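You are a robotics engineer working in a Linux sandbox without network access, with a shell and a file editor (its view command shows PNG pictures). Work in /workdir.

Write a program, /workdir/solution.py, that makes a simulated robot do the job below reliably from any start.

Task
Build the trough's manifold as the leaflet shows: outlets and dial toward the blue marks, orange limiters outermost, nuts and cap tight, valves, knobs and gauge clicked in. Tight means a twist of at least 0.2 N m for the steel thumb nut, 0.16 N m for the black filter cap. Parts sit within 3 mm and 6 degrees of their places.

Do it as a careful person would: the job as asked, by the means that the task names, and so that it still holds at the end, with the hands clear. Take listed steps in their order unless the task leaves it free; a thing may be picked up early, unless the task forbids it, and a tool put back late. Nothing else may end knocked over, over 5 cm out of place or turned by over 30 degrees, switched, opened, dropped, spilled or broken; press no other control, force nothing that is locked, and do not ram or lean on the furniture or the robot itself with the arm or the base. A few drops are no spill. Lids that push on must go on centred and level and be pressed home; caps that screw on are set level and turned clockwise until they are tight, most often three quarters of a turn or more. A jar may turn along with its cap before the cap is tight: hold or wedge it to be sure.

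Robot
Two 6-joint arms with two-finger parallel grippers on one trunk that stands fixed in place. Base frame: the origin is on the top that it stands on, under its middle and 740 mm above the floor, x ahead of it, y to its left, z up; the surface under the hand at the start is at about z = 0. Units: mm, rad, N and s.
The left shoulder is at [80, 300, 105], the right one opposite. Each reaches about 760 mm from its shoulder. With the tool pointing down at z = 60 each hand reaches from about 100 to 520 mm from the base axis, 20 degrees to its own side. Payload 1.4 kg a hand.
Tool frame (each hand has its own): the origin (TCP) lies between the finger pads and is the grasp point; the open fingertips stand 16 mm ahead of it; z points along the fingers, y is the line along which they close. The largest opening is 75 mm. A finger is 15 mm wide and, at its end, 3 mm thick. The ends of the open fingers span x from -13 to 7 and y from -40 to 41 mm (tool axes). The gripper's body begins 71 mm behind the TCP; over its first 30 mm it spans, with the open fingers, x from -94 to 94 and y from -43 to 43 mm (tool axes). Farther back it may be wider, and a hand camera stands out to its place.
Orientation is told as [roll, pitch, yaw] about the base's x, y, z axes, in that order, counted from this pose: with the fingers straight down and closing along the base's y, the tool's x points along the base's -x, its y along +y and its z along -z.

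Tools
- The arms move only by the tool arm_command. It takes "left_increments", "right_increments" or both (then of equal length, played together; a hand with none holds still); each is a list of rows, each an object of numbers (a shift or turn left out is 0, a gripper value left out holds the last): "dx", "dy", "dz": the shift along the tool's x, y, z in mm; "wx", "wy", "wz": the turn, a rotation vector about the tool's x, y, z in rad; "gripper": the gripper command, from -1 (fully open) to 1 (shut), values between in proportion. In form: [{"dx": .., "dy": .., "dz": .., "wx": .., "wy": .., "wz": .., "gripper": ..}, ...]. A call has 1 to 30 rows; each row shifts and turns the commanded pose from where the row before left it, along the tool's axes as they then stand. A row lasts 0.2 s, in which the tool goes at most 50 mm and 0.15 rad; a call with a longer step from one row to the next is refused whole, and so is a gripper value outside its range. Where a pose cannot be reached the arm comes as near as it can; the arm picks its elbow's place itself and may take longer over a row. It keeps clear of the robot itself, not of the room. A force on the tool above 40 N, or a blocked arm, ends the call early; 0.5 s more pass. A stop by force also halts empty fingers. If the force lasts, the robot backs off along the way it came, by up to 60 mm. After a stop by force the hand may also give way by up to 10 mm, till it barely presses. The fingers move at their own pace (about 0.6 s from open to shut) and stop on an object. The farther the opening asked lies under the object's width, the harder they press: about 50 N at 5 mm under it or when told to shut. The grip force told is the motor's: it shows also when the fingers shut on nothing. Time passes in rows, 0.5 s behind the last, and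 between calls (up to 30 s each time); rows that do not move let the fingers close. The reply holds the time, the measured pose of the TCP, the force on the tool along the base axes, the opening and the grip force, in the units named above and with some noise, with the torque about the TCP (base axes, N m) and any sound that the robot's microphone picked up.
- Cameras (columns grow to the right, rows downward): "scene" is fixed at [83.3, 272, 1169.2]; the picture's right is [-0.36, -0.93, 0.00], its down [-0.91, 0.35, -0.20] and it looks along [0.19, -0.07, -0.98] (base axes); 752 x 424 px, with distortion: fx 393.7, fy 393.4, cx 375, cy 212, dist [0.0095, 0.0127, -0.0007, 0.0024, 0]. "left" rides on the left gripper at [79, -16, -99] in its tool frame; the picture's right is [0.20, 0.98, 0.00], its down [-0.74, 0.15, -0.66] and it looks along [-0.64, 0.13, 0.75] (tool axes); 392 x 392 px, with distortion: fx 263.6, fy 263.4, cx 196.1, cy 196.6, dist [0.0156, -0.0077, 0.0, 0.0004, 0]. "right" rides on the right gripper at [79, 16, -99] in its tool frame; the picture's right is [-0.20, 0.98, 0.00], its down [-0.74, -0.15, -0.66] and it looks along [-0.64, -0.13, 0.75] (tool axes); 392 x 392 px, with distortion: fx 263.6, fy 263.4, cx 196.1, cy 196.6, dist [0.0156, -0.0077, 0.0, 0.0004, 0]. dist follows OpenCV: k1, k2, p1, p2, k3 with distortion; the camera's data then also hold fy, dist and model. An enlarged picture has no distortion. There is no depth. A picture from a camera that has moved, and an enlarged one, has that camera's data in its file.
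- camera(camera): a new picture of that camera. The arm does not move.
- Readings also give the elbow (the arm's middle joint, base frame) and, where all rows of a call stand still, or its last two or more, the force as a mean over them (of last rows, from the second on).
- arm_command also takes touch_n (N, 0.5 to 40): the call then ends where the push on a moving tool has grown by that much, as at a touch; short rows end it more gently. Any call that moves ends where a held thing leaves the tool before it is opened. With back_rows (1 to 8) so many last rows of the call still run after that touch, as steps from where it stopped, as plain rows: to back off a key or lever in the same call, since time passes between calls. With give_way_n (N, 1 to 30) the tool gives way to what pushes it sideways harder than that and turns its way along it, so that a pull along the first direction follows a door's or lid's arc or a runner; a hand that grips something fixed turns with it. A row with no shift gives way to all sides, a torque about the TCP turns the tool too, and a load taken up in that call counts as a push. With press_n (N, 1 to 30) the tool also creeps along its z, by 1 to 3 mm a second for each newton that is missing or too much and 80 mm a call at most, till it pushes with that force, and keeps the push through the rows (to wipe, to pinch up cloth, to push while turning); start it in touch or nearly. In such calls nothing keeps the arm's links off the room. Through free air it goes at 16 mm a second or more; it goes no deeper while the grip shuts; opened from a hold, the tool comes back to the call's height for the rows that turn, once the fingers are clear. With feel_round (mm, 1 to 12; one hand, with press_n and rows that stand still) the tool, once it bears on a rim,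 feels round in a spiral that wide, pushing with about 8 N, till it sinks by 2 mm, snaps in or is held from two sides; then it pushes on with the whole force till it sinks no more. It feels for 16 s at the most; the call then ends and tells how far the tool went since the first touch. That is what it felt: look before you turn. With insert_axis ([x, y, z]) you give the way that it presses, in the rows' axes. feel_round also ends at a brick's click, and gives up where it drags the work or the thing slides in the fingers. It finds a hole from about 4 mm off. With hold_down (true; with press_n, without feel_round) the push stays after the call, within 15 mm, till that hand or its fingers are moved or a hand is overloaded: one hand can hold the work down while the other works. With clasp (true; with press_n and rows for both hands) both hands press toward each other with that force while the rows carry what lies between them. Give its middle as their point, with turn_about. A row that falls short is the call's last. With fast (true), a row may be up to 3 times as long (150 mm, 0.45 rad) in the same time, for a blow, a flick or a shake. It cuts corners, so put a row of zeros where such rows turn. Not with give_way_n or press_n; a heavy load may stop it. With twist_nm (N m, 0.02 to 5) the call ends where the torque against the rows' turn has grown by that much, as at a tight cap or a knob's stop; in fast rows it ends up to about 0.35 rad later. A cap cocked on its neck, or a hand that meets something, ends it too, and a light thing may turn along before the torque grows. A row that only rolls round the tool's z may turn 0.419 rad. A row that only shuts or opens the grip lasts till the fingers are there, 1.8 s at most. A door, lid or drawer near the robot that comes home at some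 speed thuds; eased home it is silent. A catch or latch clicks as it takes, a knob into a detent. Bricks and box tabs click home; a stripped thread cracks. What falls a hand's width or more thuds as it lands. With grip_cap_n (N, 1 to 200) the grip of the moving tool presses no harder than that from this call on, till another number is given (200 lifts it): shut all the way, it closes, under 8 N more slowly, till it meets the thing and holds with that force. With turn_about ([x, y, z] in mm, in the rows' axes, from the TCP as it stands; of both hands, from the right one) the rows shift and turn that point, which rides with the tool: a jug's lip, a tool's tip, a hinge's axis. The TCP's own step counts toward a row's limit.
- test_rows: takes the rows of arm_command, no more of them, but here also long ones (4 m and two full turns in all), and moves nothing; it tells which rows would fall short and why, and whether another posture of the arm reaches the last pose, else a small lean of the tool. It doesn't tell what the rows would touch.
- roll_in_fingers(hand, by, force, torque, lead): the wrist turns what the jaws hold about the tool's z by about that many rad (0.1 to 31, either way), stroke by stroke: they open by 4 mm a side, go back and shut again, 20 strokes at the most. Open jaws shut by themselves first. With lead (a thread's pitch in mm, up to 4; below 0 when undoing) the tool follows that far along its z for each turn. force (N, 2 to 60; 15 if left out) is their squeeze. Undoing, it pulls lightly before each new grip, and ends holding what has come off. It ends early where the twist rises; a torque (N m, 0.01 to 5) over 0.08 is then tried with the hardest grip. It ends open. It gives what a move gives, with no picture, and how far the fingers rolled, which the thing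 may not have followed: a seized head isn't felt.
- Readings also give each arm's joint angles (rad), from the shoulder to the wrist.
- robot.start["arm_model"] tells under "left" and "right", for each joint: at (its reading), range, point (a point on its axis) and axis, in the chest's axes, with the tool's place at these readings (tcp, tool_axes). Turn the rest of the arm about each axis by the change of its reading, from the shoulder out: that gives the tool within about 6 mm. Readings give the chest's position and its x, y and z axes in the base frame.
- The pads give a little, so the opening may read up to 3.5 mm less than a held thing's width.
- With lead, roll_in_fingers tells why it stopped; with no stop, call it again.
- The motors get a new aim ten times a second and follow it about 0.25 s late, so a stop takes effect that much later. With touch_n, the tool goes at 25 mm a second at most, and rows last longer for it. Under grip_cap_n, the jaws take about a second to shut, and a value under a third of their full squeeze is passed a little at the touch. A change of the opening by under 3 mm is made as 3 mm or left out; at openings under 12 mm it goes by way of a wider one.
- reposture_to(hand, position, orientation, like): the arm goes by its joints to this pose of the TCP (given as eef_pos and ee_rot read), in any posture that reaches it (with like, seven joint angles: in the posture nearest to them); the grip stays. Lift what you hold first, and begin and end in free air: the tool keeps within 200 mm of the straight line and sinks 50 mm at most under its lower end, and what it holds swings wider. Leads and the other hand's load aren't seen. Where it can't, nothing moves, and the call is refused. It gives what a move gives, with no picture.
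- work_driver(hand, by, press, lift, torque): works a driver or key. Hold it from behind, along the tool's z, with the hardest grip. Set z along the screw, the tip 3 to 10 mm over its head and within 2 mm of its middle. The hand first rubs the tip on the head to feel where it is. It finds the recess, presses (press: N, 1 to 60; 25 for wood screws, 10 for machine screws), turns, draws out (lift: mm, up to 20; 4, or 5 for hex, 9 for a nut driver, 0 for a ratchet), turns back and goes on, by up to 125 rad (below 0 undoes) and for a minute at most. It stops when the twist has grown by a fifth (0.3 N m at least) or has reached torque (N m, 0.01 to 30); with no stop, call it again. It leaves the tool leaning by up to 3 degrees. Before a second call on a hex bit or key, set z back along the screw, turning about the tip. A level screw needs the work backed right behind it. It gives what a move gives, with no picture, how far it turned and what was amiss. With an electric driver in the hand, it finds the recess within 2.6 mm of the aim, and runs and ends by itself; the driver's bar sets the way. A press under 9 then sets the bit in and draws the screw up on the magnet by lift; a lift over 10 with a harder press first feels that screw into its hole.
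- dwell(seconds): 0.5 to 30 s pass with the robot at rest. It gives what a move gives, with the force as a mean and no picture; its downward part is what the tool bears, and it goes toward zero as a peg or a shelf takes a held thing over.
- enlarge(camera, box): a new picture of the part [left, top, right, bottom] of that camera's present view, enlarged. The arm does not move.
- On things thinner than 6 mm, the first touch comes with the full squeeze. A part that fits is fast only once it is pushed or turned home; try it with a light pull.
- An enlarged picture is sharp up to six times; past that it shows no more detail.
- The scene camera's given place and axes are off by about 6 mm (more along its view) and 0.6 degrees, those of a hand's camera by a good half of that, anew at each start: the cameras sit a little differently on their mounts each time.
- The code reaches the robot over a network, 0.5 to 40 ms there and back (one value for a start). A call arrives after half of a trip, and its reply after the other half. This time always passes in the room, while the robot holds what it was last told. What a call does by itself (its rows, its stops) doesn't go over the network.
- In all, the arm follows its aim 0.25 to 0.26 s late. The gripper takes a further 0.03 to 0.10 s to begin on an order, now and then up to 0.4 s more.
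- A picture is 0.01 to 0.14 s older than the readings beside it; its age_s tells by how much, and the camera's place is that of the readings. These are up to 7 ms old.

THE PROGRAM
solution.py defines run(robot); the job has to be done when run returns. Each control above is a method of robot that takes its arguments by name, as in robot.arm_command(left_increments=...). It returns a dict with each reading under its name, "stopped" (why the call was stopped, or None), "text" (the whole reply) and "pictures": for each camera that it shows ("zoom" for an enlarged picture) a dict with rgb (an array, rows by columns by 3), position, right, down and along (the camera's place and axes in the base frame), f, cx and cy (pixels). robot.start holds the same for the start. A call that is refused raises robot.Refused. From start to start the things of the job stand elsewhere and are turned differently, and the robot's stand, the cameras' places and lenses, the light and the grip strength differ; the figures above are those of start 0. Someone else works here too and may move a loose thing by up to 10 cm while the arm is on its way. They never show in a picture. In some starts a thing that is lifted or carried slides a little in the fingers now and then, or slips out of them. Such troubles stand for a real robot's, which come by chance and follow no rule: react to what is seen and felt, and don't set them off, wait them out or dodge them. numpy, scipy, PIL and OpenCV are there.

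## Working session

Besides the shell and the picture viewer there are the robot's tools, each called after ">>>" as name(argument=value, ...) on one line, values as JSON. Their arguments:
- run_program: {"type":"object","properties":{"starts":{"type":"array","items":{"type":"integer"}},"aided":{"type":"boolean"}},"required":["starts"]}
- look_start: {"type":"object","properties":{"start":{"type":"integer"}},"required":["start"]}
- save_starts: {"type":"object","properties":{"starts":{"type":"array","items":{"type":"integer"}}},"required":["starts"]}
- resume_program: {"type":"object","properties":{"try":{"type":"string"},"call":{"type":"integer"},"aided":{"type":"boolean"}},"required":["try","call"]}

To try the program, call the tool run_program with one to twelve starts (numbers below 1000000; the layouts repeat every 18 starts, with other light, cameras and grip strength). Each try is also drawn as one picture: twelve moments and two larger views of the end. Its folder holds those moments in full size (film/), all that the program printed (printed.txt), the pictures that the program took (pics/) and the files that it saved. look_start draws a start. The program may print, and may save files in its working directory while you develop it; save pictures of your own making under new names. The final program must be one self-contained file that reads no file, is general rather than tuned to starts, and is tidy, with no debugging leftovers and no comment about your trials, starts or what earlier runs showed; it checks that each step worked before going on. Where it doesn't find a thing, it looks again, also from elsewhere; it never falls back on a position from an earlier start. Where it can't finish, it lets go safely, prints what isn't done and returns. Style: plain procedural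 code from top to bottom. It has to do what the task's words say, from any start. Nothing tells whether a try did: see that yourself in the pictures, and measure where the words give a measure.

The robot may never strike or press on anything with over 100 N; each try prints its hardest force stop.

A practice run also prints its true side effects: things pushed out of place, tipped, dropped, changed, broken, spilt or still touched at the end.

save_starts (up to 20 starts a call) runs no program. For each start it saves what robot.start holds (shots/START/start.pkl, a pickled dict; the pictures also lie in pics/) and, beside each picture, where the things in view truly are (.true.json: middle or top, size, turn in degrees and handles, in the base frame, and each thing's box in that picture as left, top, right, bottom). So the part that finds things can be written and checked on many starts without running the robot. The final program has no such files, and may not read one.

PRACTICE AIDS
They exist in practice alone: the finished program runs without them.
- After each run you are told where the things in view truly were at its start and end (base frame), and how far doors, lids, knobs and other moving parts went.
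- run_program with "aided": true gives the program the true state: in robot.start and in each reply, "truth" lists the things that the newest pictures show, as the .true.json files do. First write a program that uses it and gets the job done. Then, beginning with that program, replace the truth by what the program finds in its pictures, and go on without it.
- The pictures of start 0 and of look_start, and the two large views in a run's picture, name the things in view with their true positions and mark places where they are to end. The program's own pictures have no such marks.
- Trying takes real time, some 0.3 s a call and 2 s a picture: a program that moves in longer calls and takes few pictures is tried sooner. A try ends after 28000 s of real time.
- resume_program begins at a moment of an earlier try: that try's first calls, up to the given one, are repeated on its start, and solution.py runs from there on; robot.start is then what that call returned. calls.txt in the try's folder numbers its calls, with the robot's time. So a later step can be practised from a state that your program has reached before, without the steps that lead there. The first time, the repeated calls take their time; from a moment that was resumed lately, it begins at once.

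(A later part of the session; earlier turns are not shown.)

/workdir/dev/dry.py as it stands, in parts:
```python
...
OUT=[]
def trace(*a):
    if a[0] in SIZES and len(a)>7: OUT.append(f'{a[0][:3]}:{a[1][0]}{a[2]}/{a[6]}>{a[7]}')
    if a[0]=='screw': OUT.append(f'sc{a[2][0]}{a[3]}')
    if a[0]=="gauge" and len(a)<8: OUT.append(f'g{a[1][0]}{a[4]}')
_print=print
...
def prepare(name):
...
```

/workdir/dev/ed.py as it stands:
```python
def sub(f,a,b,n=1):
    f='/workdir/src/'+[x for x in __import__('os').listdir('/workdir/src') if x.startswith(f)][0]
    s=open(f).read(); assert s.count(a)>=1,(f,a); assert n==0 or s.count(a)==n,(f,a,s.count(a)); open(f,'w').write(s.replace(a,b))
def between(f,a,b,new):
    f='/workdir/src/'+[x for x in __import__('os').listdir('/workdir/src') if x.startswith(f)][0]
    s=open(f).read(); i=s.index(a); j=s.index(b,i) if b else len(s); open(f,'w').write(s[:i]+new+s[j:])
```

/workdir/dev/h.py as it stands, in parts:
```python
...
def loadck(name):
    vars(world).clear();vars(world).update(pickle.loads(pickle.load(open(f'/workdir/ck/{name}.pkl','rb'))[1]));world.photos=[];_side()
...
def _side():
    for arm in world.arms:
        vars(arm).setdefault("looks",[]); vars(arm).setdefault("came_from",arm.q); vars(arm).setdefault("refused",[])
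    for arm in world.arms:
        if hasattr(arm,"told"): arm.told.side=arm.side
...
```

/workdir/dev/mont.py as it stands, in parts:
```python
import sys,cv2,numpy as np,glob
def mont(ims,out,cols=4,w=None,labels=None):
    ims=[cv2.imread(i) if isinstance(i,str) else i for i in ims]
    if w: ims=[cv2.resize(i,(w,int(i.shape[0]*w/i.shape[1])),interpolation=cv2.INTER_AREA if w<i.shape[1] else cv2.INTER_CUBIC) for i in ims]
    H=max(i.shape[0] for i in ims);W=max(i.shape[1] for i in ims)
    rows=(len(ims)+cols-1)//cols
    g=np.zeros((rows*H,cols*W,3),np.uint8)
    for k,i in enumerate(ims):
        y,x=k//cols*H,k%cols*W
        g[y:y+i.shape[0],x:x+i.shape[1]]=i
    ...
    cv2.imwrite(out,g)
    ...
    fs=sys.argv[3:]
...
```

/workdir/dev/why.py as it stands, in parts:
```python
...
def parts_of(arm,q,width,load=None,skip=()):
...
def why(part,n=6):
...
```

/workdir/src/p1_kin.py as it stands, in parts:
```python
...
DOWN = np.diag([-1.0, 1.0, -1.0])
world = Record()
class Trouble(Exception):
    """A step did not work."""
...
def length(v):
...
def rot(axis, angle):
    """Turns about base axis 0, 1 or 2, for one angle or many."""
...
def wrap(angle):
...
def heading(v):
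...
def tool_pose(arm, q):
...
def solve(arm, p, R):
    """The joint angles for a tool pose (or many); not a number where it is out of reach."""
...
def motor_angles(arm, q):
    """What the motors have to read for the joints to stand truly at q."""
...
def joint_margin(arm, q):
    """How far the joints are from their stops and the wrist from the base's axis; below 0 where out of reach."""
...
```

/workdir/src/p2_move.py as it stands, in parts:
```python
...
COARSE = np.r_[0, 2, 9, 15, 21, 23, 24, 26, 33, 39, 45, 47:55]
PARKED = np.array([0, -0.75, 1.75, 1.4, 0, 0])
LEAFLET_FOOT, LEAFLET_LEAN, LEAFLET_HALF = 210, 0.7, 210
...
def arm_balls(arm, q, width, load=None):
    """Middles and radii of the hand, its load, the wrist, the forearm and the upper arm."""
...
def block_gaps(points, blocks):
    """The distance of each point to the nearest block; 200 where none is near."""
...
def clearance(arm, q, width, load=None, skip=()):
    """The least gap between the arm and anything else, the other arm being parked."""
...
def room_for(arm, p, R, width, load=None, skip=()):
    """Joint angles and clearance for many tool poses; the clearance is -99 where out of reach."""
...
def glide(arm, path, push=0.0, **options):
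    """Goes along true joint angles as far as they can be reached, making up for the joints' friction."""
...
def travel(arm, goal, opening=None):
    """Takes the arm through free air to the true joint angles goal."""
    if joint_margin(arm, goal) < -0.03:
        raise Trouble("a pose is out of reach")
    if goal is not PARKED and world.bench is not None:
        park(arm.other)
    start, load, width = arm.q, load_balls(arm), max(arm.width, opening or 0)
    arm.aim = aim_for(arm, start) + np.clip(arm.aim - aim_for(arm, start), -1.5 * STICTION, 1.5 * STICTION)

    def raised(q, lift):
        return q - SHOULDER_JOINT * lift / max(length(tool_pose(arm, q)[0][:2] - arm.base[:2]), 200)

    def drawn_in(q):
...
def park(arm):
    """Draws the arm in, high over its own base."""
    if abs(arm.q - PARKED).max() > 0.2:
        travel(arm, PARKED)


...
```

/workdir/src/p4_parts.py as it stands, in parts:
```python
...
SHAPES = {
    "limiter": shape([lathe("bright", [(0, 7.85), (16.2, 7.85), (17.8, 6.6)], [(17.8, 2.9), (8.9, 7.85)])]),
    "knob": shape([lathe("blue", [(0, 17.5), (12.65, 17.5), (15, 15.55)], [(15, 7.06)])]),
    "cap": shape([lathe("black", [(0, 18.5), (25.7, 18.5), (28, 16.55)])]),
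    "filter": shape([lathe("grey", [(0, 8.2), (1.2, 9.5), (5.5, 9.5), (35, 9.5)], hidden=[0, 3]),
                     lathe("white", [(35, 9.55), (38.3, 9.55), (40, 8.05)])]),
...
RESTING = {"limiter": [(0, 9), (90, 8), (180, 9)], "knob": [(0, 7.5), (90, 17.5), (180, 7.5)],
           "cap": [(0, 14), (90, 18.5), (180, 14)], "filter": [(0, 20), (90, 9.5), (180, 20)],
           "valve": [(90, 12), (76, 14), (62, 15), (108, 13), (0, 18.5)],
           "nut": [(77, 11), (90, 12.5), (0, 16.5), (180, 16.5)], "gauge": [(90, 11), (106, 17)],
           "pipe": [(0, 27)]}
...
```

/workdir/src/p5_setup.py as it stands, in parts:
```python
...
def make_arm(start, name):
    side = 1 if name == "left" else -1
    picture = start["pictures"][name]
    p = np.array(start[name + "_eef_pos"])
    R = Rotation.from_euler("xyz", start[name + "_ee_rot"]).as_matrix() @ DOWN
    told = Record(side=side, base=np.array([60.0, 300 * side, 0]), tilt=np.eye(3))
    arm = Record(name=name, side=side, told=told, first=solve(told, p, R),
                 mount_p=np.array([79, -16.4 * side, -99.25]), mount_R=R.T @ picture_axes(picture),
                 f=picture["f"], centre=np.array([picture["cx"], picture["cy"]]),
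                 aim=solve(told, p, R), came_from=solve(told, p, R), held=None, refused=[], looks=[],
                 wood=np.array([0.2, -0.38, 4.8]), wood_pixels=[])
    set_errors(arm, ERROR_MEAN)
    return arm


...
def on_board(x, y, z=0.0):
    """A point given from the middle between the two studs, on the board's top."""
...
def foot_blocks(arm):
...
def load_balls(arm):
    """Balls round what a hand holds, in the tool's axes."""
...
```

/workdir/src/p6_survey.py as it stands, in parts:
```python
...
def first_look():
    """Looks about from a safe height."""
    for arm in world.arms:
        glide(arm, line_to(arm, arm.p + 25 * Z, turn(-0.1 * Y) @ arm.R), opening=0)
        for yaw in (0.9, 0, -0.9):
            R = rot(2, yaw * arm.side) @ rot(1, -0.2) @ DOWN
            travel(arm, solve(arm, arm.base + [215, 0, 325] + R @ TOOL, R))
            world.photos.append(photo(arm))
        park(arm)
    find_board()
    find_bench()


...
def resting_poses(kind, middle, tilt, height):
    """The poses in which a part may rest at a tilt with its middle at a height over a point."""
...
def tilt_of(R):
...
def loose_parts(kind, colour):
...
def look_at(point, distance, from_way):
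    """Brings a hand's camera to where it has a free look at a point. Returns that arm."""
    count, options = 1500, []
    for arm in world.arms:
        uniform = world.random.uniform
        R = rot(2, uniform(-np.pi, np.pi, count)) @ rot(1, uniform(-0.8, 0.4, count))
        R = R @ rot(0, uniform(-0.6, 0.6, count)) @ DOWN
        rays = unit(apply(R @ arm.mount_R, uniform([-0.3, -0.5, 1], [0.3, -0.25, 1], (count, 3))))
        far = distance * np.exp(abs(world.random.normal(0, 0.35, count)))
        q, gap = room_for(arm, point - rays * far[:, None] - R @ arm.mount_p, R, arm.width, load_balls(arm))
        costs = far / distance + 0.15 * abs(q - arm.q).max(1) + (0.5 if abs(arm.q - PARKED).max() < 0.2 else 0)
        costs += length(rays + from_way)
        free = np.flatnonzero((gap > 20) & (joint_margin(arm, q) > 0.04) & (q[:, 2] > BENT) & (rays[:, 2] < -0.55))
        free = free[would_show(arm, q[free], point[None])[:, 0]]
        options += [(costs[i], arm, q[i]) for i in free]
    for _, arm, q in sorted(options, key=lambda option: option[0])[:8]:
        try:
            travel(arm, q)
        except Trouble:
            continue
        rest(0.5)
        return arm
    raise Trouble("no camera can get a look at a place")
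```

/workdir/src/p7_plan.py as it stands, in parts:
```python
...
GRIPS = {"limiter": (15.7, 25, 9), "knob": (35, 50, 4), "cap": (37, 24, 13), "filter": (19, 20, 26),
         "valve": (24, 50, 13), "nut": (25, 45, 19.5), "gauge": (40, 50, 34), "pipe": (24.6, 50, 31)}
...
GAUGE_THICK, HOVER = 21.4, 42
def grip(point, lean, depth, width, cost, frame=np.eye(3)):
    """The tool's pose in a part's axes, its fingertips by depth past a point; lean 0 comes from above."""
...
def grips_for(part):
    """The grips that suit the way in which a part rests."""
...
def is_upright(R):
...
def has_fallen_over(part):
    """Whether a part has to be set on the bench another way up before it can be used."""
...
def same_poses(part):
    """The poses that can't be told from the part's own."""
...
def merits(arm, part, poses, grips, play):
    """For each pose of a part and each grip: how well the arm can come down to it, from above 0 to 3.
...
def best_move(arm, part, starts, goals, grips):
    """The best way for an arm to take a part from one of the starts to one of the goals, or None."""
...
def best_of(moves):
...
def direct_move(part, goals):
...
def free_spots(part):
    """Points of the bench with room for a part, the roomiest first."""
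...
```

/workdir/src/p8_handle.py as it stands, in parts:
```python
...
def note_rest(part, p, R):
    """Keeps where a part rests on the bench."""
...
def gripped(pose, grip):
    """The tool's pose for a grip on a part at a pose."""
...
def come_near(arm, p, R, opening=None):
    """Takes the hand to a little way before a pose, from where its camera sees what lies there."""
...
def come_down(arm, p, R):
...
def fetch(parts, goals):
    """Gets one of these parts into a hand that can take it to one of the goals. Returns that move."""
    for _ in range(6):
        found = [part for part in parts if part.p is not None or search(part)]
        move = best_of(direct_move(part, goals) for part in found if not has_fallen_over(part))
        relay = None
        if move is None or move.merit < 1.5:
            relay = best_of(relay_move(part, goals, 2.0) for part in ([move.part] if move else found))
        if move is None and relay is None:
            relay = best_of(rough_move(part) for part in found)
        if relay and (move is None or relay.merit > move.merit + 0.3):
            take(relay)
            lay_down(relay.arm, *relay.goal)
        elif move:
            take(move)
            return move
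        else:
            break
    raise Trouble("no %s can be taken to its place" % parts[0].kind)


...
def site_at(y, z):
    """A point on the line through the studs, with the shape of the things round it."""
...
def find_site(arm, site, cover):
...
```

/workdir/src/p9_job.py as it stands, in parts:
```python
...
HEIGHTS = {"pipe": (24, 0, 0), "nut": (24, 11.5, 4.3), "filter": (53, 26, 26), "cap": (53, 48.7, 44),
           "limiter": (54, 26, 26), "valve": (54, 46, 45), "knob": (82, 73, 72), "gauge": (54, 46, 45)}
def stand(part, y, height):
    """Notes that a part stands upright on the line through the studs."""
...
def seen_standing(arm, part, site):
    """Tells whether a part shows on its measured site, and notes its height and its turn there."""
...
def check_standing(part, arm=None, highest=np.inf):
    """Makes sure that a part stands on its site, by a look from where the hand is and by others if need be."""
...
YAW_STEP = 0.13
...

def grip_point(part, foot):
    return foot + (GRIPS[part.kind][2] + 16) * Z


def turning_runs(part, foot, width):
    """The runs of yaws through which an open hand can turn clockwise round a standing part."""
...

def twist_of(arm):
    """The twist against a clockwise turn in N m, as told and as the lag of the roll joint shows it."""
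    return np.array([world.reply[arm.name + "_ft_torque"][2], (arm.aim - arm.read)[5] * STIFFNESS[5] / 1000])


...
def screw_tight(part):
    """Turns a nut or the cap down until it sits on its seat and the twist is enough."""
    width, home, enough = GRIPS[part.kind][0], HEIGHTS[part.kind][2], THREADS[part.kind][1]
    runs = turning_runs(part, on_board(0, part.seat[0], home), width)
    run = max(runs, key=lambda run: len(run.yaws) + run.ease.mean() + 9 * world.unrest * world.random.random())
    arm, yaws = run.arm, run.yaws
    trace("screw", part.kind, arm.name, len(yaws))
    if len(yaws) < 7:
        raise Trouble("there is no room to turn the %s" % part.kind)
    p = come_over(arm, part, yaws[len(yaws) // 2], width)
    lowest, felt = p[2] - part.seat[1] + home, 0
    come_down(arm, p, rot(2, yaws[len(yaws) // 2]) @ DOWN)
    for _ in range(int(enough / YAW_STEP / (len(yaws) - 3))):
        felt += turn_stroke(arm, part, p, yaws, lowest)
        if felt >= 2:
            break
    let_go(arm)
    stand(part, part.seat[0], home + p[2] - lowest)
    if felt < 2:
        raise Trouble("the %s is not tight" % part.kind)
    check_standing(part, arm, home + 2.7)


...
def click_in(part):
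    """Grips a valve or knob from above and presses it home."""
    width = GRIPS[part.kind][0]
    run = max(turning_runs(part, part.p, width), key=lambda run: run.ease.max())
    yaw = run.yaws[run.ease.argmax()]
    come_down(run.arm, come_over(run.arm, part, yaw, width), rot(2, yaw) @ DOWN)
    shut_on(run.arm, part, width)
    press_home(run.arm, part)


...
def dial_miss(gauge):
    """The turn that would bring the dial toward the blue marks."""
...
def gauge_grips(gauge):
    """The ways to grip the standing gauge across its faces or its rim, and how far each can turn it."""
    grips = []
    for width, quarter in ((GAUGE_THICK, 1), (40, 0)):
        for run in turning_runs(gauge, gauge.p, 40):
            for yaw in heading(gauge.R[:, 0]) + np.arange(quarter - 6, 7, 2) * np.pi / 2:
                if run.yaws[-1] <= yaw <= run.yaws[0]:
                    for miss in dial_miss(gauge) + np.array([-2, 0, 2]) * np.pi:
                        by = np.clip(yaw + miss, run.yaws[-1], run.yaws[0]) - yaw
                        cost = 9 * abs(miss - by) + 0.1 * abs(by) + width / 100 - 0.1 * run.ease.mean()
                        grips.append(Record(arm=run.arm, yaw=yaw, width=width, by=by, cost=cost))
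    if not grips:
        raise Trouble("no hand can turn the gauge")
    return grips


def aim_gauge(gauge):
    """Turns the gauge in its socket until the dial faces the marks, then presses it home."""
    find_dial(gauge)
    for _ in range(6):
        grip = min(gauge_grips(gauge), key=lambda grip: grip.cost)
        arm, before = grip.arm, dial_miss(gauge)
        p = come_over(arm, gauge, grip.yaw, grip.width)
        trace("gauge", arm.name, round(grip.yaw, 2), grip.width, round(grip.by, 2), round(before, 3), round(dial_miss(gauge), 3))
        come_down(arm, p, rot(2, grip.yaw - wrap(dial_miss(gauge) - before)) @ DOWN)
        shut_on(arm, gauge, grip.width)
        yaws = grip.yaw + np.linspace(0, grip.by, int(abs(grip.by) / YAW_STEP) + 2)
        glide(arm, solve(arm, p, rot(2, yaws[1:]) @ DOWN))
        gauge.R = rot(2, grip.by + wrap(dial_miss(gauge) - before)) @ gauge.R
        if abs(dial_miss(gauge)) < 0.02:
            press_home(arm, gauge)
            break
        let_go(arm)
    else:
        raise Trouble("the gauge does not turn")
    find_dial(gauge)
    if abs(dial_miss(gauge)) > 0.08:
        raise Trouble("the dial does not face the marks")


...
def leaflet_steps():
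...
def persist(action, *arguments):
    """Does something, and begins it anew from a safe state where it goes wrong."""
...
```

```bash
cd /workdir && export OMP_NUM_THREADS=1 OPENBLAS_NUM_THREADS=1; cat > /tmp/v9.py <<'E'
import sys; A=sys.argv[1:]; __name__='x'; exec(open('/workdir/dev/dry.py').read())
import signal
signal.alarm(70)
_relay=relay_move
def relay_move(part,goals,enough):
    t=time.time(); m=_relay(part,goals,enough); _print('  relay',part.kind,part.p.round(),round(time.time()-t,1),m and round(m.merit,2),flush=True); return m
prepare(A[0])
for step in leaflet_steps():
    t=time.time(); OUT.clear(); persist(do_step,step); _print(step.kind,round(time.time()-t,1),OUT,flush=True)
E
(python /tmp/v9.py L3 > /tmp/d1.txt 2>&1 & python /tmp/v9.py L16 > /tmp/d2.txt 2>&1; wait); cat /tmp/d1.txt /tmp/d2.txt | cut -c1-200
```

```text
pipe 0.3 ['pip:l2.7/12>12']
nut 0.2 ['nut:l3.0/27>50', 'scl23']
  relay nut [501. 511.   7.] 2.7 3.0
nut 3.3 ['nut:l3.0/18>18', '+', 'nut:l3.0/27>50', 'scl26']
filter 0.2 ['fil:l3.0/0>0']
cap 0.2 ['cap:l3.0/0>0', 'scl31']
limiter 0.3 ['lim:l2.0/20>20']
limiter 0.4 ['lim:l3.0/0>0']
limiter 0.2 ['lim:r2.0/20>20']
limiter 0.2 ['lim:r2.4/0>0']
valve 0.7 ['val:l3.0/46>45']
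valve 0.5 ['val:r3.0/45>45']
pipe 0.3 ['pip:l2.5/24>24']
nut 1.1 ['nut:r3.0/27>50', 'scl17']
  relay nut [237. 238.   7.] 3.4 3.0
nut 3.9 ['nut:l3.0/13>12', '+', 'nut:r3.0/27>50', 'scr18']
filter 0.2 ['fil:l3.0/0>0']
cap 0.2 ['cap:l3.0/0>0', 'scl31']
limiter 0.4 ['lim:r2.8/0>0']
limiter 0.3 ['lim:r3.0/0>0']
limiter 0.2 ['lim:r3.0/0>0']
limiter 0.2 ['lim:r3.0/0>0']
valve 0.5 ['val:r3.0/45>45']
valve 0.4 ['val:r3.0/15>75']
  relay valve [ 530. -383.   12.] 3.1 3.0bash:  8216 Alarm clock                python /tmp/v9.py L16 > /tmp/d2.txt 2>&1
```

```bash
cd /workdir && python - <<'E'
exec(open('/workdir/dev/ed.py').read())
between('p7','def relay_move',None,'''def relay_move(part, goals):
    """A move to a free spot on the bench from which the part can then be taken on, or None."""
    starts, grips, best, ways = same_poses(part), grips_for(part), None, RESTING[part.kind]
    able = [(arm, [g for g, fits in zip(grips, merits(arm, part, starts, grips, 16).any(0)) if fits])
            for arm in world.arms]
    tilt, height = ways[1] if is_upright(-part.R) and ways[0][0] == 0 else ways[0]
    for count, spot in enumerate(free_spots(part)[:40]):
        for p, R in resting_poses(part.kind, spot, tilt, height)[::2]:
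            staged = Record(**dict(vars(part), p=p, R=R))
            move = best_of(best_move(arm, part, starts, same_poses(staged), some) for arm, some in able if some)
            if move and (best is None or move.merit > best.merit):
                world.parts[:] = [staged if other is part else other for other in world.parts]
                onward = move if has_fallen_over(staged) else direct_move(staged, goals)
                world.parts[:] = [part if other is staged else other for other in world.parts]
                if onward:
                    move.merit = min(move.merit, onward.merit)
                    best = best_of([best, move])
        if best and best.merit > 2 - count / 20:
            break
    return best
''')
sub('p8','relay_move(part, goals, 2.0)','relay_move(part, goals)')
E
sed -i 's/,enough//g' /tmp/v9.py; export OMP_NUM_THREADS=1 OPENBLAS_NUM_THREADS=1; (python /tmp/v9.py L3 > /tmp/d1.txt 2>&1 & python /tmp/v9.py L16 > /tmp/d2.txt 2>&1; wait); cat /tmp/d1.txt /tmp/d2.txt | grep -v "^[a-z]* 0\." | cut -c1-200
```

```text
  relay nut [501. 511.   7.] 1.1 3.0
nut 1.7 ['nut:l3.0/23>23', '+', 'nut:l3.0/27>50', 'scl26']
  relay valve [216. 307.  12.] 2.6 1.97
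  relay valve [ 480. -111.   12.] 1.5 3.0
valve 4.8 ['val:r3.0/5>5', '+', 'val:l3.0/25>65']
  relay valve [216. 307.  12.] 2.6 1.97
valve 3.0 ['val:l2.0/39>39', '+', 'val:l3.0/45>45']
nut 1.1 ['nut:r3.0/27>50', 'scl17']
  relay nut [237. 238.   7.] 2.5 3.0
nut 3.1 ['nut:l3.0/13>12', '+', 'nut:r3.0/27>50', 'scr18']
  relay valve [ 530. -383.   12.] 1.5 3.0
  relay valve [ 159. -293.   12.] 2.9 1.6
valve 5.6 ['val:r3.0/31>30', '+', 'val:l3.0/35>55']
  relay valve [ 159. -293.   12.] 3.0 1.6
valve 3.3 ['val:r1.6/39>29', '+', 'val:r3.0/45>45']
  relay knob [ 630. -480.    0.] 0.9 1.26
knob 1.1 ['kno:r1.3/38>38']
  relay gauge [97. 78. 12.] 1.3 2.62
gauge 2.0 ['gau:l2.6/44>45', '+', 'gau:l3.0/10>80', 'gl-1.21', 'gl-0.71']
```

```bash
cd /workdir && export OMP_NUM_THREADS=1 OPENBLAS_NUM_THREADS=1; time (timeout 250 python dev/dry.py L0 L4 L5 L6 L7 L8 > /tmp/d1.txt 2>&1 & timeout 250 python dev/dry.py L9 L10 L11 L13 L17 L2 > /tmp/d2.txt 2>&1; wait); cat /tmp/d1.txt /tmp/d2.txt | sed 's/[a-z]*:[lr][23]\.[0-9]\/[0-9]*>[0-9]* //g'; cat > /tmp/v10.py <<'E'
import sys; A=sys.argv[1:]; __name__='x'; exec(open('/workdir/dev/dry.py').read())
_w=way_is_clear; N=[0]
def way_is_clear(*a):
    N[0]+=1; r=_w(*a)
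    if r: OUT.append(f'w{N[0]}'); N[0]=0
    return r
for name,n in (('033_start30_04cap',1),('033_start34_02nut',1),('033_start32_17gauge',1)):
    loadck(name); OUT.clear()
    for step in world.steps[:n]: persist(do_step,step)
    _print(name,OUT)
E
timeout 100 python /tmp/v10.py
```

```text
L0 15 scl25 nut:l1.9/24>55 scl25 scl31 + val:r1.0/16>26 + kno:r1.6/30>30 kno:r1.5/30>30 gl-0.98 gl-1.47
L4 19 + scl25 + scl25 scl31 + + lim:r1.6/20>20 + kno:l1.6/30>30 kno:l1.3/38>38 gl-0.99 gl-1.45
L5 15 scl25 scl25 scl31 lim:r1.2/30>30 + lim:r1.2/30>30 + gl-0.98 gl-1.46
L6 25 scl19 + !!Setback: no free way for the left arm + scr16 scl31 + + gl-0.8 gl-0.77
L7 18 scl17 + scr16 scl31 + kno:r1.6/30>30 + gl-0.68 gl-0.72
L8 11 scl22 + scl27 scl31 + gl-1.11 gl-0.98
L9 13 + scl22 + scl27 scl31 lim:r1.3/30>30 !!Setback: no free way for the right arm val:r1.9/22>70 + gl-1.57
L10 16 + scl27 nut:l1.9/51>51 + scl23 scl31 lim:l1.5/30>30 lim:l1.2/30>30 + gl1.37 gl0.72
L11 14 scr28 + scr21 fil:l1.3/38>38 scr31 + gr-2.27
L13 16 + scl25 + scl25 scl31 + lim:l1.5/30>30 + kno:l1.8/10>10 + kno:r1.7/20>20 + kno:r1.0/45>45 gl-1.92
L17 13 scl17 + + scr18 scl31 lim:r1.7/20>20 + + gl-0.77 !!Setback: no hand can turn the gauge (rep) FAILED gauge
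L2 13 + scl25 + scl25 scl31 lim:r1.5/20>20 + kno:r1.5/20>20 gl-1.92
real	1m43.687s
user	3m6.396s
sys	0m1.730s
```

```bash
cd /workdir && export OMP_NUM_THREADS=1 OPENBLAS_NUM_THREADS=1; cat > /tmp/v11.py <<'E'
import sys; A=sys.argv[1:]; sys.argv=sys.argv[:1]; exec(open('/workdir/dev/why.py').read())
import signal; signal.alarm(60)
_t=travel
def travel(arm,goal,opening=None):
    try: _t(arm,goal,opening)
    except Trouble as e:
        w=max(arm.width,opening or 0)
        _print('NOWAY',arm.name,arm.q,goal,arm.p,tool_pose(arm,goal)[0],arm.held and arm.held.part.kind)
        for q in np.linspace(arm.q,goal,7): _print('    ',parts_of(arm,q,w,load_balls(arm)))
        raise
_g=gauge_grips
def gauge_grips(g):
    _print('gauge',g.p,heading(g.R[:,0]),dial_miss(g),[(r.arm.name,r.yaws[0].round(2),r.yaws[-1].round(2)) for r in turning_runs(g,g.p,40)])
    try: return _g(g)
    except Trouble:
        for arm in world.arms:
          for yaw in heading(g.p-arm.base)+np.arange(2,-2.01,-.26):
            _print(arm.name,round(yaw,2),parts_of(arm,solve(arm,grip_point(g,g.p),rot(2,yaw)@DOWN),51,skip=[g]))
        sys.exit()
for name in A:
    prepare(name)
    for step in leaflet_steps(): persist(do_step,step)
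E
(python /tmp/v11.py L17 > /tmp/d1.txt 2>&1 & python /tmp/v11.py L6 L9 > /tmp/d2.txt 2>&1; wait); cat /tmp/d1.txt /tmp/d2.txt | cut -c1-200
```

```text
gauge [335.23  24.39  58.  ] -1.9159224677021407 -1.2216974851523612 [('left', np.float64(1.24), np.float64(0.46)), ('left', np.float64(-2.01), np.float64(-2.4))]
gauge [335.23  24.39  58.  ] -2.683534583452907 -0.4540853694015947 [('left', np.float64(1.24), np.float64(0.46)), ('left', np.float64(-2.01), np.float64(-2.4))]
left 1.24 room 92@0 blk 22@5 [313.  46. 102.] own 128 marg 0.11
left 0.98 room 92@0 blk 17@24 [355.   5.  94.] own 128 marg 0.10
left 0.72 room 92@0 blk 10@27 [350.   0. 102.] own 128 marg 0.07
left 0.46 room 92@0 blk 5@27 [344.  -3. 102.] own 128 marg 0.04
left 0.2 room 92@0 blk 3@27 [336.  -4. 102.] own 128 marg 0.02
left -0.06 room 92@0 blk 3@28 [337.  -4. 102.] own 128 marg -0.01
left -0.32 room 92@0 blk 0@29 [339.  -6. 102.] own 120 marg -0.03
left -0.58 room 92@0 blk 0@29 [331.  -6. 102.] own 100 marg -0.04
left -0.84 room 92@0 blk 5@29 [323.  -4. 102.] own 90 marg -0.04
left -1.1 room 92@0 blk 10@32 [318.  -5. 110.] own 92 marg -0.03
left -1.36 room 92@0 blk 17@32 [311.  -0. 110.] own 105 marg -0.02
left -1.62 room 92@0 blk 21@11 [363.  -2. 118.] own 127 marg 0.01
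left -1.88 room 92@24 blk 14@8 [357.  -2. 110.] own 128 marg 0.03
left -2.14 room 92@24 blk 8@8 [349.  -7. 110.] own 128 marg 0.06
left -2.4 room 92@0 blk 2@5 [345.  -5. 102.] own 128 marg 0.09
left -2.66 room 92@0 blk -0@5 [337.  -6. 102.] own 128 marg 0.11
right 2.85 room 92@0 blk 3@3 [331.  -4. 102.] own 122 marg 0.01
right 2.59 room 92@0 blk 7@3 [324.  -2. 102.] own 114 marg -0.03
right 2.33 room 92@0 blk 13@0 [319.   2.  94.] own 109 marg -0.07
right 2.07 room 92@0 blk 19@29 [354.  49. 102.] own 107 marg -0.13
right 1.81 room 92@0 blk 25@29 [359.  44. 102.] own 109 marg -0.20
right 1.55 room 92@0 blk 30@1 [308.  25.  94.] own 103 marg -0.30
right 1.29 room nan@0 blk 150@58 [nan nan nan] own nan marg -1.00
right 1.03 room nan@0 blk 150@58 [nan nan nan] own nan marg -1.00
right 0.77 room nan@0 blk 150@58 [nan nan nan] own nan marg -1.00
right 0.51 room nan@0 blk 150@58 [nan nan nan] own nan marg -1.00
right 0.25 room nan@0 blk 150@58 [nan nan nan] own nan marg -1.00
right -0.01 room 92@0 blk 3@28 [339.  -4. 102.] own 128 marg -0.23
right -0.27 room 92@24 blk 1@29 [340.  -6. 102.] own 128 marg -0.15
right -0.53 room 92@24 blk 0@29 [332.  -6. 102.] own 128 marg -0.09
right -0.79 room 92@24 blk 3@29 [324.  -5. 102.] own 126 marg -0.04
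right -1.05 room 92@24 blk 9@32 [320.  -6. 110.] own 127 marg -0.00
NOWAY left [ 0.65  0.08  1.94  1.03 -0.57 -1.42] [-1.41  0.78  1.12  1.26 -0.78  1.56] [290.03 527.51  72.28] [ 299.47 -121.8   104.63] nut
     room 43@47 blk 150@60 [307. 477. 310.] own 128 marg 0.58
     room 54@57 blk 62@24 [366. 459.  60.] own 128 marg 0.54
     room 62@57 blk 47@57 [417. 390.  75.] own 128 marg 0.50
     room 71@57 blk 51@57 [454. 281.  83.] own 128 marg 0.46
     room 77@57 blk 68@50 [414.  48. 138.] own 128 marg 0.42
     room 77@57 blk 20@47 [319. -64.  98.] own 73 marg 0.38
     room 70@57 blk 34@63 [122.  38. 281.] own 9 marg 0.35
gauge [336.85 126.14  58.  ] -1.573873723227691 -1.5709266250447236 [('left', np.float64(1.4), np.float64(-0.16)), ('left', np.float64(-0.81), np.float64(-2.37))]
gauge [336.85 126.14  58.  ] -2.3724791700450427 -0.7723211782273722 [('left', np.float64(1.4), np.float64(-0.16)), ('left', np.float64(-0.81), np.float64(-2.37))]
NOWAY right [ 1.32  0.77  1.17  0.99  0.95 -1.69] [ 0.   -0.75  1.75  1.4   0.    0.  ] [326.89 132.33 133.02] [ 194.1  -300.92  274.37] None
     room 80@23 blk 20@5 [321. 115. 117.] own -1 marg 0.37
     room 152@23 blk 84@23 [283.  72. 165.] own 62 marg 0.42
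     room 205@2 blk 150@58 [263. -42. 407.] own 128 marg 0.36
     room 233@0 blk 150@58 [ 254. -141.  454.] own 128 marg 0.29
     room 249@0 blk 150@58 [ 210. -225.  482.] own 111 marg 0.22
     room 247@63 blk 150@58 [ 141. -281.  490.] own 76 marg 0.15
     room 215@63 blk 150@58 [  62. -301.  480.] own 58 marg 0.08
NOWAY left [ 0.   -0.75  1.75  1.4   0.   -0.  ] [-0.69  0.2   1.59  1.37  0.01  1.52] [204.22 303.06 276.24] [335.86 130.93 133.  ] None
     room 214@63 blk 150@58 [ 70. 303. 480.] own 62 marg 0.13
     room 235@63 blk 150@58 [125. 295. 483.] own 66 marg 0.13
     room 228@24 blk 150@58 [178. 275. 478.] own 84 marg 0.14
     room 208@24 blk 150@58 [225. 242. 464.] own 111 marg 0.14
     room 183@24 blk 150@58 [265. 200. 442.] own 128 marg 0.15
     room 153@24 blk 60@24 [316. 185. 154.] own 128 marg 0.15
     room 117@0 blk 23@25 [321. 142. 118.] own 128 marg 0.15
gauge [336.13 227.03  58.  ] -1.5731643534052138 -1.5712167568003208 [('left', np.float64(1.73), np.float64(-0.09)), ('left', np.float64(-0.74), np.float64(-2.17))]
```

```bash
cd /workdir && export OMP_NUM_THREADS=1 OPENBLAS_NUM_THREADS=1; cat > /tmp/v11.py <<'E'
import sys; A=sys.argv[1:]; sys.argv=sys.argv[:1]; exec(open('/workdir/dev/why.py').read())
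import signal; signal.alarm(60)
def terms(arm,q,width):
    middles, radii = arm_balls(arm.told, motor_angles(arm, q), width)
    om, orad = arm_balls(arm.other.told, PARKED, 75)
    some = np.r_[COARSE, -11:0]
    middles, radii, om, orad = middles[..., some, :], radii[some], om[some], orad[some]
    hand, hr = middles[..., :-11, :], radii[:-11]
    a=block_gaps(hand, foot_blocks(arm)) - 7-hr; b=block_gaps(hand, foot_blocks(arm.other)) - 28 - hr
    own = length(hand[..., None, :] - middles[..., None, -5:, :]) - hr[:, None] - radii[-5:] - 3
    other = length(middles[..., :-5, None, :] - om) - radii[:-5, None] - orad - 45
    return a.min(-1).round(),b.min(-1).round(),own.min((-1,-2)).round(),other.min((-1,-2)).round()
_t=travel
def travel(arm,goal,opening=None):
    try: _t(arm,goal,opening)
    except Trouble as e:
        w=max(arm.width,opening or 0); q=np.linspace(arm.q,goal,40)
        _print('NOWAY',arm.name,arm.q,goal); _print(*terms(arm,q,w),clearance(arm,q,w,load_balls(arm)).round(),sep='\n'); sys.exit()
for name in A:
    prepare(name)
    for step in leaflet_steps(): persist(do_step,step)
E
(python /tmp/v11.py L6 > /tmp/d1.txt 2>&1 & python /tmp/v11.py L9 > /tmp/d2.txt 2>&1; wait); cat /tmp/d1.txt /tmp/d2.txt | tr -d '.' | tr -s ' ' | cut -c1-200
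```

```text
NOWAY left [ 065 008 194 103 -057 -142] [-141 078 112 126 -078 156]
[149 149 149 149 149 149 149 149 149 149 149 149 149 149 149 149 149 149 149 149 149 149 149 149 149 149 149 149 149 149 149 149 149 149 149 149 149 149 149 149]
[128 128 128 128 128 128 128 128 128 128 128 128 128 128 128 128 128 128 128 128 128 128 128 128 128 128 128 128 128 128 128 128 128 128 128 128 128 128 128 63]
[180 182 184 186 187 189 190 189 183 177 172 167 162 158 153 149 146 143 140 138 136 136 136 135 135 136 138 141 145 150 156 162 169 177 185 193 202 210 210 211]
[472 472 472 472 471 469 467 465 462 458 454 450 445 440 430 418 406 391 375 359 340 321 301 281 260 239 219 198 178 156 132 107 84 62 42 24 10 3 4 9]
[43 48 49 50 51 52 54 55 53 50 50 51 50 47 48 49 50 52 51 50 54 63 74 74 75 76 68 57 49 41 30 24 21 22 27 24 10 3 4 9]
NOWAY right [ 132 077 117 099 095 -169] [ 0 -075 175 14 0 0 ]
[149 149 149 149 149 149 149 149 149 149 149 149 149 149 149 149 149 149 149 149 149 149 149 149 149 149 149 149 149 149 149 149 149 149 149 149 149 149 149 149]
[128 128 128 128 128 128 128 128 128 128 128 128 128 128 128 128 128 128 128 128 128 128 128 128 128 128 128 128 128 128 128 128 128 128 128 128 128 128 128 128]
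[219 218 216 215 213 212 209 204 199 195 190 185 180 175 170 165 160 155 150 145 140 135 130 126 121 116 111 106 100 94 88 83 78 74 70 66 63 61 59 58]
[ -1 -4 -1 9 21 36 53 71 83 94 108 122 138 153 170 186 202 218 234 250 265 280 295 309 323 336 349 361 372 381 390 397 405 412 419 425 431 436 441 442]
[ -1 -4 -1 9 21 36 53 71 83 94 108 122 128 128 128 128 128 128 128 128 128 128 128 126 121 116 111 106 100 94 88 83 78 74 70 66 63 61 59 58]
```

```bash
cd /workdir && grep -n PARKED src/*.py dev/dry.py dev/h.py dev/dbg.py | cut -c1-170; cat > /tmp/ed5.py <<'E'
exec(open('/workdir/dev/ed.py').read())
sub('p2','PARKED = np.array([0, -0.75, 1.75, 1.4, 0, 0])','PARKED = np.array([0.8, -0.75, 1.75, 1.4, 0, 0])')
sub('p2','arm_balls(arm.other.told, PARKED, 75)','arm_balls(arm.other.told, arm.other.parked, 75)')
sub('p2','goal is not PARKED and','goal is not arm.parked and')
sub('p2','''    """Draws the arm in, high over its own base."""
    if abs(arm.q - PARKED).max() > 0.2:
        travel(arm, PARKED)
''','''    """Draws the arm in, high over its own base and turned away from the other."""
    if not is_parked(arm):
        travel(arm, arm.parked)


def is_parked(arm):
    return abs(arm.q - arm.parked).max() < 0.2
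''')
sub('p6','(0.5 if abs(arm.q - PARKED).max() < 0.2 else 0)','0.5 * is_parked(arm)')
sub('p5','side=side, told=told, first=solve(told, p, R),','side=side, told=told, first=solve(told, p, R), parked=PARKED * [side, 1, 1, 1, 1, 1],')
sub('p6','for yaw in (0.9, 0, -0.9):','for yaw in (-0.9, 0, 0.9):')
# leaning grips from above
between('p9','def grip_point','def twist_of','''def from_above(part, foot, yaws, lean=0.0):
    """The tool's poses for gripping a standing part from above."""
    R = rot(2, yaws) @ rot(1, lean) @ DOWN
    return foot + (GRIPS[part.kind][2] + 5) * Z - 11 * R[..., 2], R


def turning_runs(part, foot, width, leans=(0, -0.15, 0.15, -0.3, 0.3)):
    """The runs of yaws through which an open hand can turn clockwise round a standing part."""
    runs = []
    for arm in world.arms:
        for lean in leans:
            yaws = heading(foot - arm.base) + np.arange(2, -2.01, -YAW_STEP)
            q, gap = room_for(arm, *from_above(part, foot, yaws, lean), width + 11, skip=[part])
            margin = joint_margin(arm, q)
            ends = np.flatnonzero(np.diff(np.r_[False, (gap > 1.5) & (margin > 0.04), False]))
            ease = np.minimum(gap / 9, 1) + np.minimum(margin / 0.3, 1) - length(foot - arm.base) / 500
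            ease += world.unrest * world.random.random(len(yaws)) - 5 * abs(lean)
            runs += [Record(arm=arm, lean=lean, yaws=yaws[a:b], ease=ease[a:b]) for a, b in ends.reshape(-1, 2)]
    if not runs:
        raise Trouble("no hand can reach the %s from above" % part.kind)
    return runs


def come_over(run, part, yaw, width):
    """Brings the open hand over a standing part and sees its site. Returns where the part's foot is.

    A part that does not show from there is looked for once; if it is nowhere else, the grip will tell.
    """
    come_near(run.arm, *from_above(part, part.p, yaw, run.lean), width + 11)
    site = site_at(*part.seat)
    find_site(run.arm, site, (SHAPES[part.kind], part.p, part.R))
    if not seen_standing(run.arm, part, site) and not part.trusted:
        part.trusted = True
        check_standing(part)
        return come_over(run, part, yaw, width)
    return site.p


''')
sub('p9','turning_runs(part, on_board(0, part.seat[0], home), width)','turning_runs(part, on_board(0, part.seat[0], home), width, [0])')
sub('p9','''    p = come_over(arm, part, yaws[len(yaws) // 2], width)
    lowest, felt = p[2] - part.seat[1] + home, 0
    come_down(arm, p, rot(2, yaws[len(yaws) // 2]) @ DOWN)
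''','''    p, R = from_above(part, come_over(run, part, np.median(yaws), width), np.median(yaws))
    lowest, felt = p[2] - part.seat[1] + home, 0
    come_down(arm, p, R)
''')
sub('p9','come_down(run.arm, come_over(run.arm, part, yaw, width), rot(2, yaw) @ DOWN)','come_down(run.arm, *from_above(part, come_over(run, part, yaw, width), yaw, run.lean))')
sub('p9','Record(arm=run.arm, yaw=yaw, width=width, by=by, cost=cost)','Record(run=run, yaw=yaw, width=width, by=by, cost=cost)')
sub('p9','''    for width, quarter in ((GAUGE_THICK, 1), (40, 0)):
        for run in turning_runs(gauge, gauge.p, 40):
''','''    for run in turning_runs(gauge, gauge.p, 40):
        for width, quarter in ((GAUGE_THICK, 1), (40, 0)):
''')
sub('p9','''        arm, before = grip.arm, dial_miss(gauge)
        p = come_over(arm, gauge, grip.yaw, grip.width)
''','''        arm, lean, before = grip.run.arm, grip.run.lean, dial_miss(gauge)
        foot = come_over(grip.run, gauge, grip.yaw, grip.width)
''')
sub('p9','come_down(arm, p, rot(2, grip.yaw - wrap(dial_miss(gauge) - before)) @ DOWN)','come_down(arm, *from_above(gauge, foot, grip.yaw - wrap(dial_miss(gauge) - before), lean))')
sub('p9','glide(arm, solve(arm, p, rot(2, yaws[1:]) @ DOWN))','glide(arm, solve(arm, *from_above(gauge, foot, yaws[1:], lean)))')
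sub('p9','round(grip.yaw, 2), grip.width,','round(grip.yaw, 2), lean,')
E
python /tmp/ed5.py; sed -i 's/vars(arm).setdefault("refused",\[\])/vars(arm).setdefault("refused",[]); arm.parked=PARKED*[arm.side,1,1,1,1,1]/' dev/h.py; sed -i "s/OUT.append(f'g{a\[1\]\[0\]}{a\[4\]}')/OUT.append(f'g{a[1][0]}{a[4]},{a[3]}')/" dev/dry.py
export OMP_NUM_THREADS=1 OPENBLAS_NUM_THREADS=1; time (timeout 150 python dev/dry.py L17 L6 L7 L16 L11 > /tmp/d1.txt 2>&1 & timeout 150 python dev/dry.py L9 L10 L0 L13 L1 > /tmp/d2.txt 2>&1; wait); cat /tmp/d1.txt /tmp/d2.txt | sed 's/[a-z]*:[lr][23]\.[0-9]\/[0-9]*>[0-9]* //g'
```

```text
src/p2_move.py:17:PARKED = np.array([0, -0.75, 1.75, 1.4, 0, 0])
src/p2_move.py:77:    other_middles, other_radii = arm_balls(arm.other.told, PARKED, 75)
src/p2_move.py:217:    if goal is not PARKED and world.bench is not None:
src/p2_move.py:226:        return np.r_[q[0], PARKED[1:4], q[4:] * [0.3, 1]]
src/p2_move.py:248:    if abs(arm.q - PARKED).max() > 0.2:
src/p2_move.py:249:        travel(arm, PARKED)
src/p6_survey.py:417:        costs = far / distance + 0.15 * abs(q - arm.q).max(1) + (0.5 if abs(arm.q - PARKED).max() < 0.2 else 0)
L17 11 scl17 + scr18 scl31 lim:r1.7/20>20 + + gl-1.22,-0.15
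L6 21 scl19 + scr16 scl31 + + gl-1.57,-0.15
L7 18 scl17 + scr16 scl31 + kno:r1.6/30>30 + gl-1.4,-0.15
L16 20 scl17 + scr18 scl31 + val:r1.6/39>29 + kno:r1.3/38>38 + gl-1.92,-0.15
L11 14 scr28 + scr21 fil:l1.3/38>38 scr31 + gr-2.27,0
L9 13 + scl22 + scl27 scl31 lim:r1.3/30>30 val:r1.9/22>70 + gl-1.57,-0.15
L10 17 + scl27 nut:l1.9/51>51 + scl23 scl31 lim:l1.5/30>30 lim:l1.2/30>30 + gl2.09,-0.15
L0 14 scl25 nut:l1.9/24>55 scl25 scl31 lim:l1.6/30>30 val:r1.0/16>26 + kno:r1.6/30>30 kno:r1.5/30>30 gl-2.44,-0.15
L13 15 + scl25 + scl25 scl31 + lim:l1.5/30>30 + kno:l1.8/10>10 kno:l1.6/30>30 kno:r1.7/20>20 + kno:r1.0/45>45 gl-1.92,-0.15
L1 10 scl27 + scl25 cap:l1.6/30>30 scl31 kno:l1.6/30>30 kno:l1.6/30>30 + gl2.09,-0.15
real	1m25.134s
user	2m32.897s
sys	0m0.638s
```

```bash
cd /workdir && export OMP_NUM_THREADS=1 OPENBLAS_NUM_THREADS=1; cat >> /tmp/v10.py <<'E'
# fallen parts anywhere
rng=np.random.default_rng(0)
for L,kind in (('L5','gauge'),('L3','nut'),('L8','limiter'),('L12','knob'),('L2','filter'),('L4','cap'),('L14','valve')):
  for tilt,h in RESTING[kind][1:]:
    loadck(L); OUT.clear(); t=time.time()
    steps=leaflet_steps(); k=[s.kind for s in steps].index(kind)
    for st in steps[:k]:
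        p=loose_parts(st.kind,st.colour)[0]; stand(p,st.y,HEIGHTS[st.kind][2]); p.placed=True
    parts=loose_parts(steps[k].kind,steps[k].colour); part=parts[0]
    world.parts=[p for p in world.parts if not any(p is o for o in parts[1:])]
    at=on_board(rng.choice([-85,75]),rng.uniform(-150,150)); P=resting_poses(kind,at,tilt,h); note_rest(part,*P[rng.integers(len(P))])
    try: persist(do_step,steps[k])
    except Trouble: OUT.append('FAILED')
    _print(L,kind,tilt,round(time.time()-t),[o for o in dict.fromkeys(OUT) if o[0]!='w'],flush=True)
E
sed -i 's/_print(name,OUT)/_print(name,OUT,flush=True)/' /tmp/v10.py; time timeout 200 python /tmp/v10.py
```

```text
033_start30_04cap ['cap:l2.3/10>10', 'w1', 'w4', 'w2', 'scl31', 'w1']
real	3m20.012s
user	3m17.899s
sys	0m0.828s
```

```bash
cd /workdir && export OMP_NUM_THREADS=1 OPENBLAS_NUM_THREADS=1; cat > /tmp/v12.py <<'E'
import sys; A=sys.argv[1:]; sys.argv=sys.argv[:1]; exec(open('/workdir/dev/why.py').read())
import signal; signal.alarm(50)
loadck('033_start34_02nut'); part=loose_parts('nut','grey')[0]; _print(part.p,part.R)
for arm in world.arms:
    g=grips_for(part); m=merits(arm,part,same_poses(part),g,16); _print(arm.name,m.max(0))
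spot=free_spots(part)[0]; _print(spot)
for p,R in resting_poses('nut',spot,77,11)[::6]:
    st=Record(**dict(vars(part),p=p,R=R))
    for arm in world.arms: _print(merits(arm,part,same_poses(st),g,8).max(0))
_print([round(tilt_of(-R@x.R)) for x in g])
E
python /tmp/v12.py
```

```text
[416.43 147.8   33.  ] [[-1.  0.  0.]
 [ 0.  1.  0.]
 [ 0.  0. -1.]]
left [0.   0.   0.   0.   0.   0.   2.76 2.87 2.9  0.   0.   2.88 2.89 2.86 2.9  2.9  2.9  2.87]
right [0.   0.   0.   0.   2.06 2.13 2.21 2.11 2.03 0.   0.   2.92 2.94 2.9  2.93 2.91 2.94 0.  ]
[200.  20.   0.]
[0. 0. 0. 0. 0. 0. 0. 0. 0. 0. 0. 0. 0. 0. 0. 0. 0. 0.]
[0. 0. 0. 0. 0. 0. 0. 0. 0. 0. 0. 0. 0. 0. 0. 0. 0. 0.]
[0. 0. 0. 0. 0. 0. 0. 0. 0. 0. 0. 0. 0. 0. 0. 0. 0. 0.]
[0. 0. 0. 0. 0. 0. 0. 0. 0. 0. 0. 0. 0. 0. 0. 0. 0. 0.]
[0. 0. 0. 0. 0. 0. 0. 0. 0. 0. 0. 0. 0. 0. 0. 0. 0. 0.]
[0. 0. 0. 0. 0. 0. 0. 0. 0. 0. 0. 0. 0. 0. 0. 0. 0. 0.]
[0. 0. 0. 0. 0. 0. 0. 0. 0. 0. 0. 0. 0. 0. 0. 0. 0. 0.]
[0. 0. 0. 0. 0. 0. 0. 0. 0. 0. 0. 0. 0. 0. 0. 0. 0. 0.]
[38, 43, 48, 53, 58, 63, 68, 73, 78, 38, 43, 48, 53, 58, 63, 68, 73, 78]
```

```bash
cd /workdir && python - <<'E'
exec(open('/workdir/dev/ed.py').read())
sub('p7','''        for p, R in resting_poses(part.kind, spot, tilt, height)[::2]:''','''        for p, R in resting_poses(part.kind, spot, tilt, height + 4 * is_upright(-part.R))[::2]:''')
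E
export OMP_NUM_THREADS=1 OPENBLAS_NUM_THREADS=1; sed -i "s/('033_start30_04cap',1),//; s/,('033_start32_17gauge',1)/,/" /tmp/v10.py; sed -i 's/    try: persist(do_step,steps\[k\])/    try: do_step(steps[k])/' /tmp/v10.py;  (timeout 400 python /tmp/v10.py > /tmp/d1.txt 2>&1 &) ; sleep 75; cat /tmp/d1.txt
```

```text
(no output)
```

```bash
cd /workdir && pkill -f v10.py; export OMP_NUM_THREADS=1 OPENBLAS_NUM_THREADS=1; cat > /tmp/v12.py <<'E'
import sys; A=sys.argv[1:]; sys.argv=sys.argv[:1]; exec(open('/workdir/dev/why.py').read())
import signal; signal.alarm(50)
loadck('033_start34_02nut'); part=loose_parts('nut','grey')[0]
g=grips_for(part); spot=free_spots(part)[0]; _print(spot); arm=world.arms[0]
for p,R in resting_poses('nut',spot,77,15)[::6]:
    st=Record(**dict(vars(part),p=p,R=R)); _print(p,R[:,2],R[2])
    for i in (2,6,11,15):
        P,Q=gripped((p,R),g[i]); q=solve(arm,P,Q); _print('  ',P,Q[:,2],q,parts_of(arm,q,23,skip=[part]))
E
python /tmp/v12.py
```

```text
[200.  20.   0.]
[183.92  20.    11.29] [0.97 0.   0.22] [-0.97  0.    0.22]
   [181.48  20.    19.55] [ 0.74  0.   -0.67] [-1.5   0.14  2.2   0.72 -0.82 -1.47] room 4@24 blk -32@54 [48.  3. 34.] own 96 marg 0.52
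   [179.55  20.    16.46] [ 0.93  0.   -0.37] [-1.66  0.32  2.18  0.85 -1.16 -1.81] room -40@54 blk -55@58 [ 39.   4. 192.] own 85 marg 0.18
   [181.48  20.    19.55] [ 0.74  0.   -0.67] [-1.71  0.37  2.22  0.7  -0.81  1.36] room -17@47 blk -67@58 [ 26.   9. 171.] own 94 marg 0.66
   [179.55  20.    16.46] [ 0.93  0.   -0.37] [-1.78  0.64  2.14  0.82 -1.12  1.06] room -55@23 blk -82@58 [  1. -12. 104.] own 108 marg 0.35
[200.     3.92  11.29] [0.   0.97 0.22] [-0.97  0.    0.22]
   [200.     1.48  19.55] [ 0.    0.74 -0.67] [-1.25  0.88  1.17  1.91 -0.23 -2.91] room 4@0 blk 39@54 [ 217. -132.   34.] own 83 marg -0.92
   [200.    -0.45  16.46] [ 0.    0.93 -0.37] [-1.28  1.31  0.59  2.41 -0.26 -3.01] room -40@54 blk 35@54 [ 217. -131.  -16.] own 33 marg -1.02
   [200.     1.48  19.55] [ 0.    0.74 -0.67] [-1.29  1.3   0.62  2.04 -0.2   0.2 ] room -17@23 blk 26@51 [ 222. -106.   25.] own 30 marg -0.50
   [200.    -0.45  16.46] [ 0.    0.93 -0.37] [-1.3    nan   nan   nan -0.24  0.12] room nan@0 blk 150@58 [nan nan nan] own nan marg -1.00
[216.08  20.    11.29] [-0.97  0.    0.22] [-0.97  0.    0.22]
   [218.52  20.    19.55] [-0.74  0.   -0.67] [-0.85  0.66  1.52  1.6   0.61  2.5 ] room 4@0 blk -23@54 [352.  37.  34.] own 128 marg -0.43
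   [220.45  20.    16.46] [-0.93  0.   -0.37] [-0.77  0.97  1.25  1.99  0.71  2.81] room -40@54 blk -52@54 [351.  37. -16.] own 108 marg -0.74
   [218.52  20.    19.55] [-0.74  0.   -0.67] [-0.75  0.94  1.32  1.58  0.54 -0.54] room -17@23 blk -39@52 [337.  20.  67.] own 127 marg -0.05
   [220.45  20.    16.46] [-0.93  0.   -0.37] [-0.72  1.25  1.05  1.94  0.66 -0.3 ] room -55@23 blk -57@50 [324.  -2. -15.] own 103 marg -0.40
[200.    36.08  11.29] [-0.   -0.97  0.22] [-0.97  0.    0.22]
   [200.    38.52  19.55] [-0.   -0.74 -0.67] [-0.9  -0.24  2.65  0.02  0.49  0.48] room 4@0 blk 56@15 [220.  65.  44.] own 58 marg 0.37
   [200.    40.45  16.46] [-0.   -0.93 -0.37] [-0.75 -0.18  2.96 -0.67  0.75  0.37] room -40@54 blk 20@59 [126. 246. 208.] own 58 marg 0.07
   [200.    38.52  19.55] [-0.   -0.74 -0.67] [-0.69 -0.13  2.91 -0.25  0.62 -2.47] room -17@23 blk 27@50 [222. 146.  25.] own 53 marg -0.48
   [200.    40.45  16.46] [-0.   -0.93 -0.37] [-0.6   0.6   3.07 -1.48  0.88 -2.66] room -55@23 blk 8@58 [150. 245.  80.] own 53 marg -0.67
```

```bash
cd /workdir && python - <<'E'
exec(open('/workdir/dev/ed.py').read())
sub('p7','''    tilt, height = ways[1] if is_upright(-part.R) and ways[0][0] == 0 else ways[0]
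''','''    tilt, height = (95, ways[1][1] + 4) if is_upright(-part.R) else ways[0]
''')
sub('p7',' + 4 * is_upright(-part.R))[::2]',')[::2]')
sub('p7','''                onward = move if has_fallen_over(staged) else direct_move(staged, goals)''','''                onward = move if is_upright(-part.R) else direct_move(staged, goals)''')
E
export OMP_NUM_THREADS=1 OPENBLAS_NUM_THREADS=1;  (timeout 300 python /tmp/v10.py > /tmp/d1.txt 2>&1 &) ; sleep 60; cat /tmp/d1.txt
```

```text
033_start34_02nut ['nut:l3.0/35>50', 'w1', 'w2', 'w3', '+', 'nut:r3.0/50>45', 'w1', 'w1', 'w3', 'scr18', 'w2']
L5 gauge 106 11 ['gau:l2.7/12>12', '+', 'gau:l2.6/26>80', 'gl-1.05,-0.15']
L3 nut 90 2 ['nut:r2.9/35>48', '+', 'nut:l3.0/27>50', 'scl23']
L3 nut 0 0 ['nut:l3.0/0>0', 'scl23']
L3 nut 180 2 ['nut:r3.0/55>30', '+', 'nut:l3.0/45>50', 'scl23']
```

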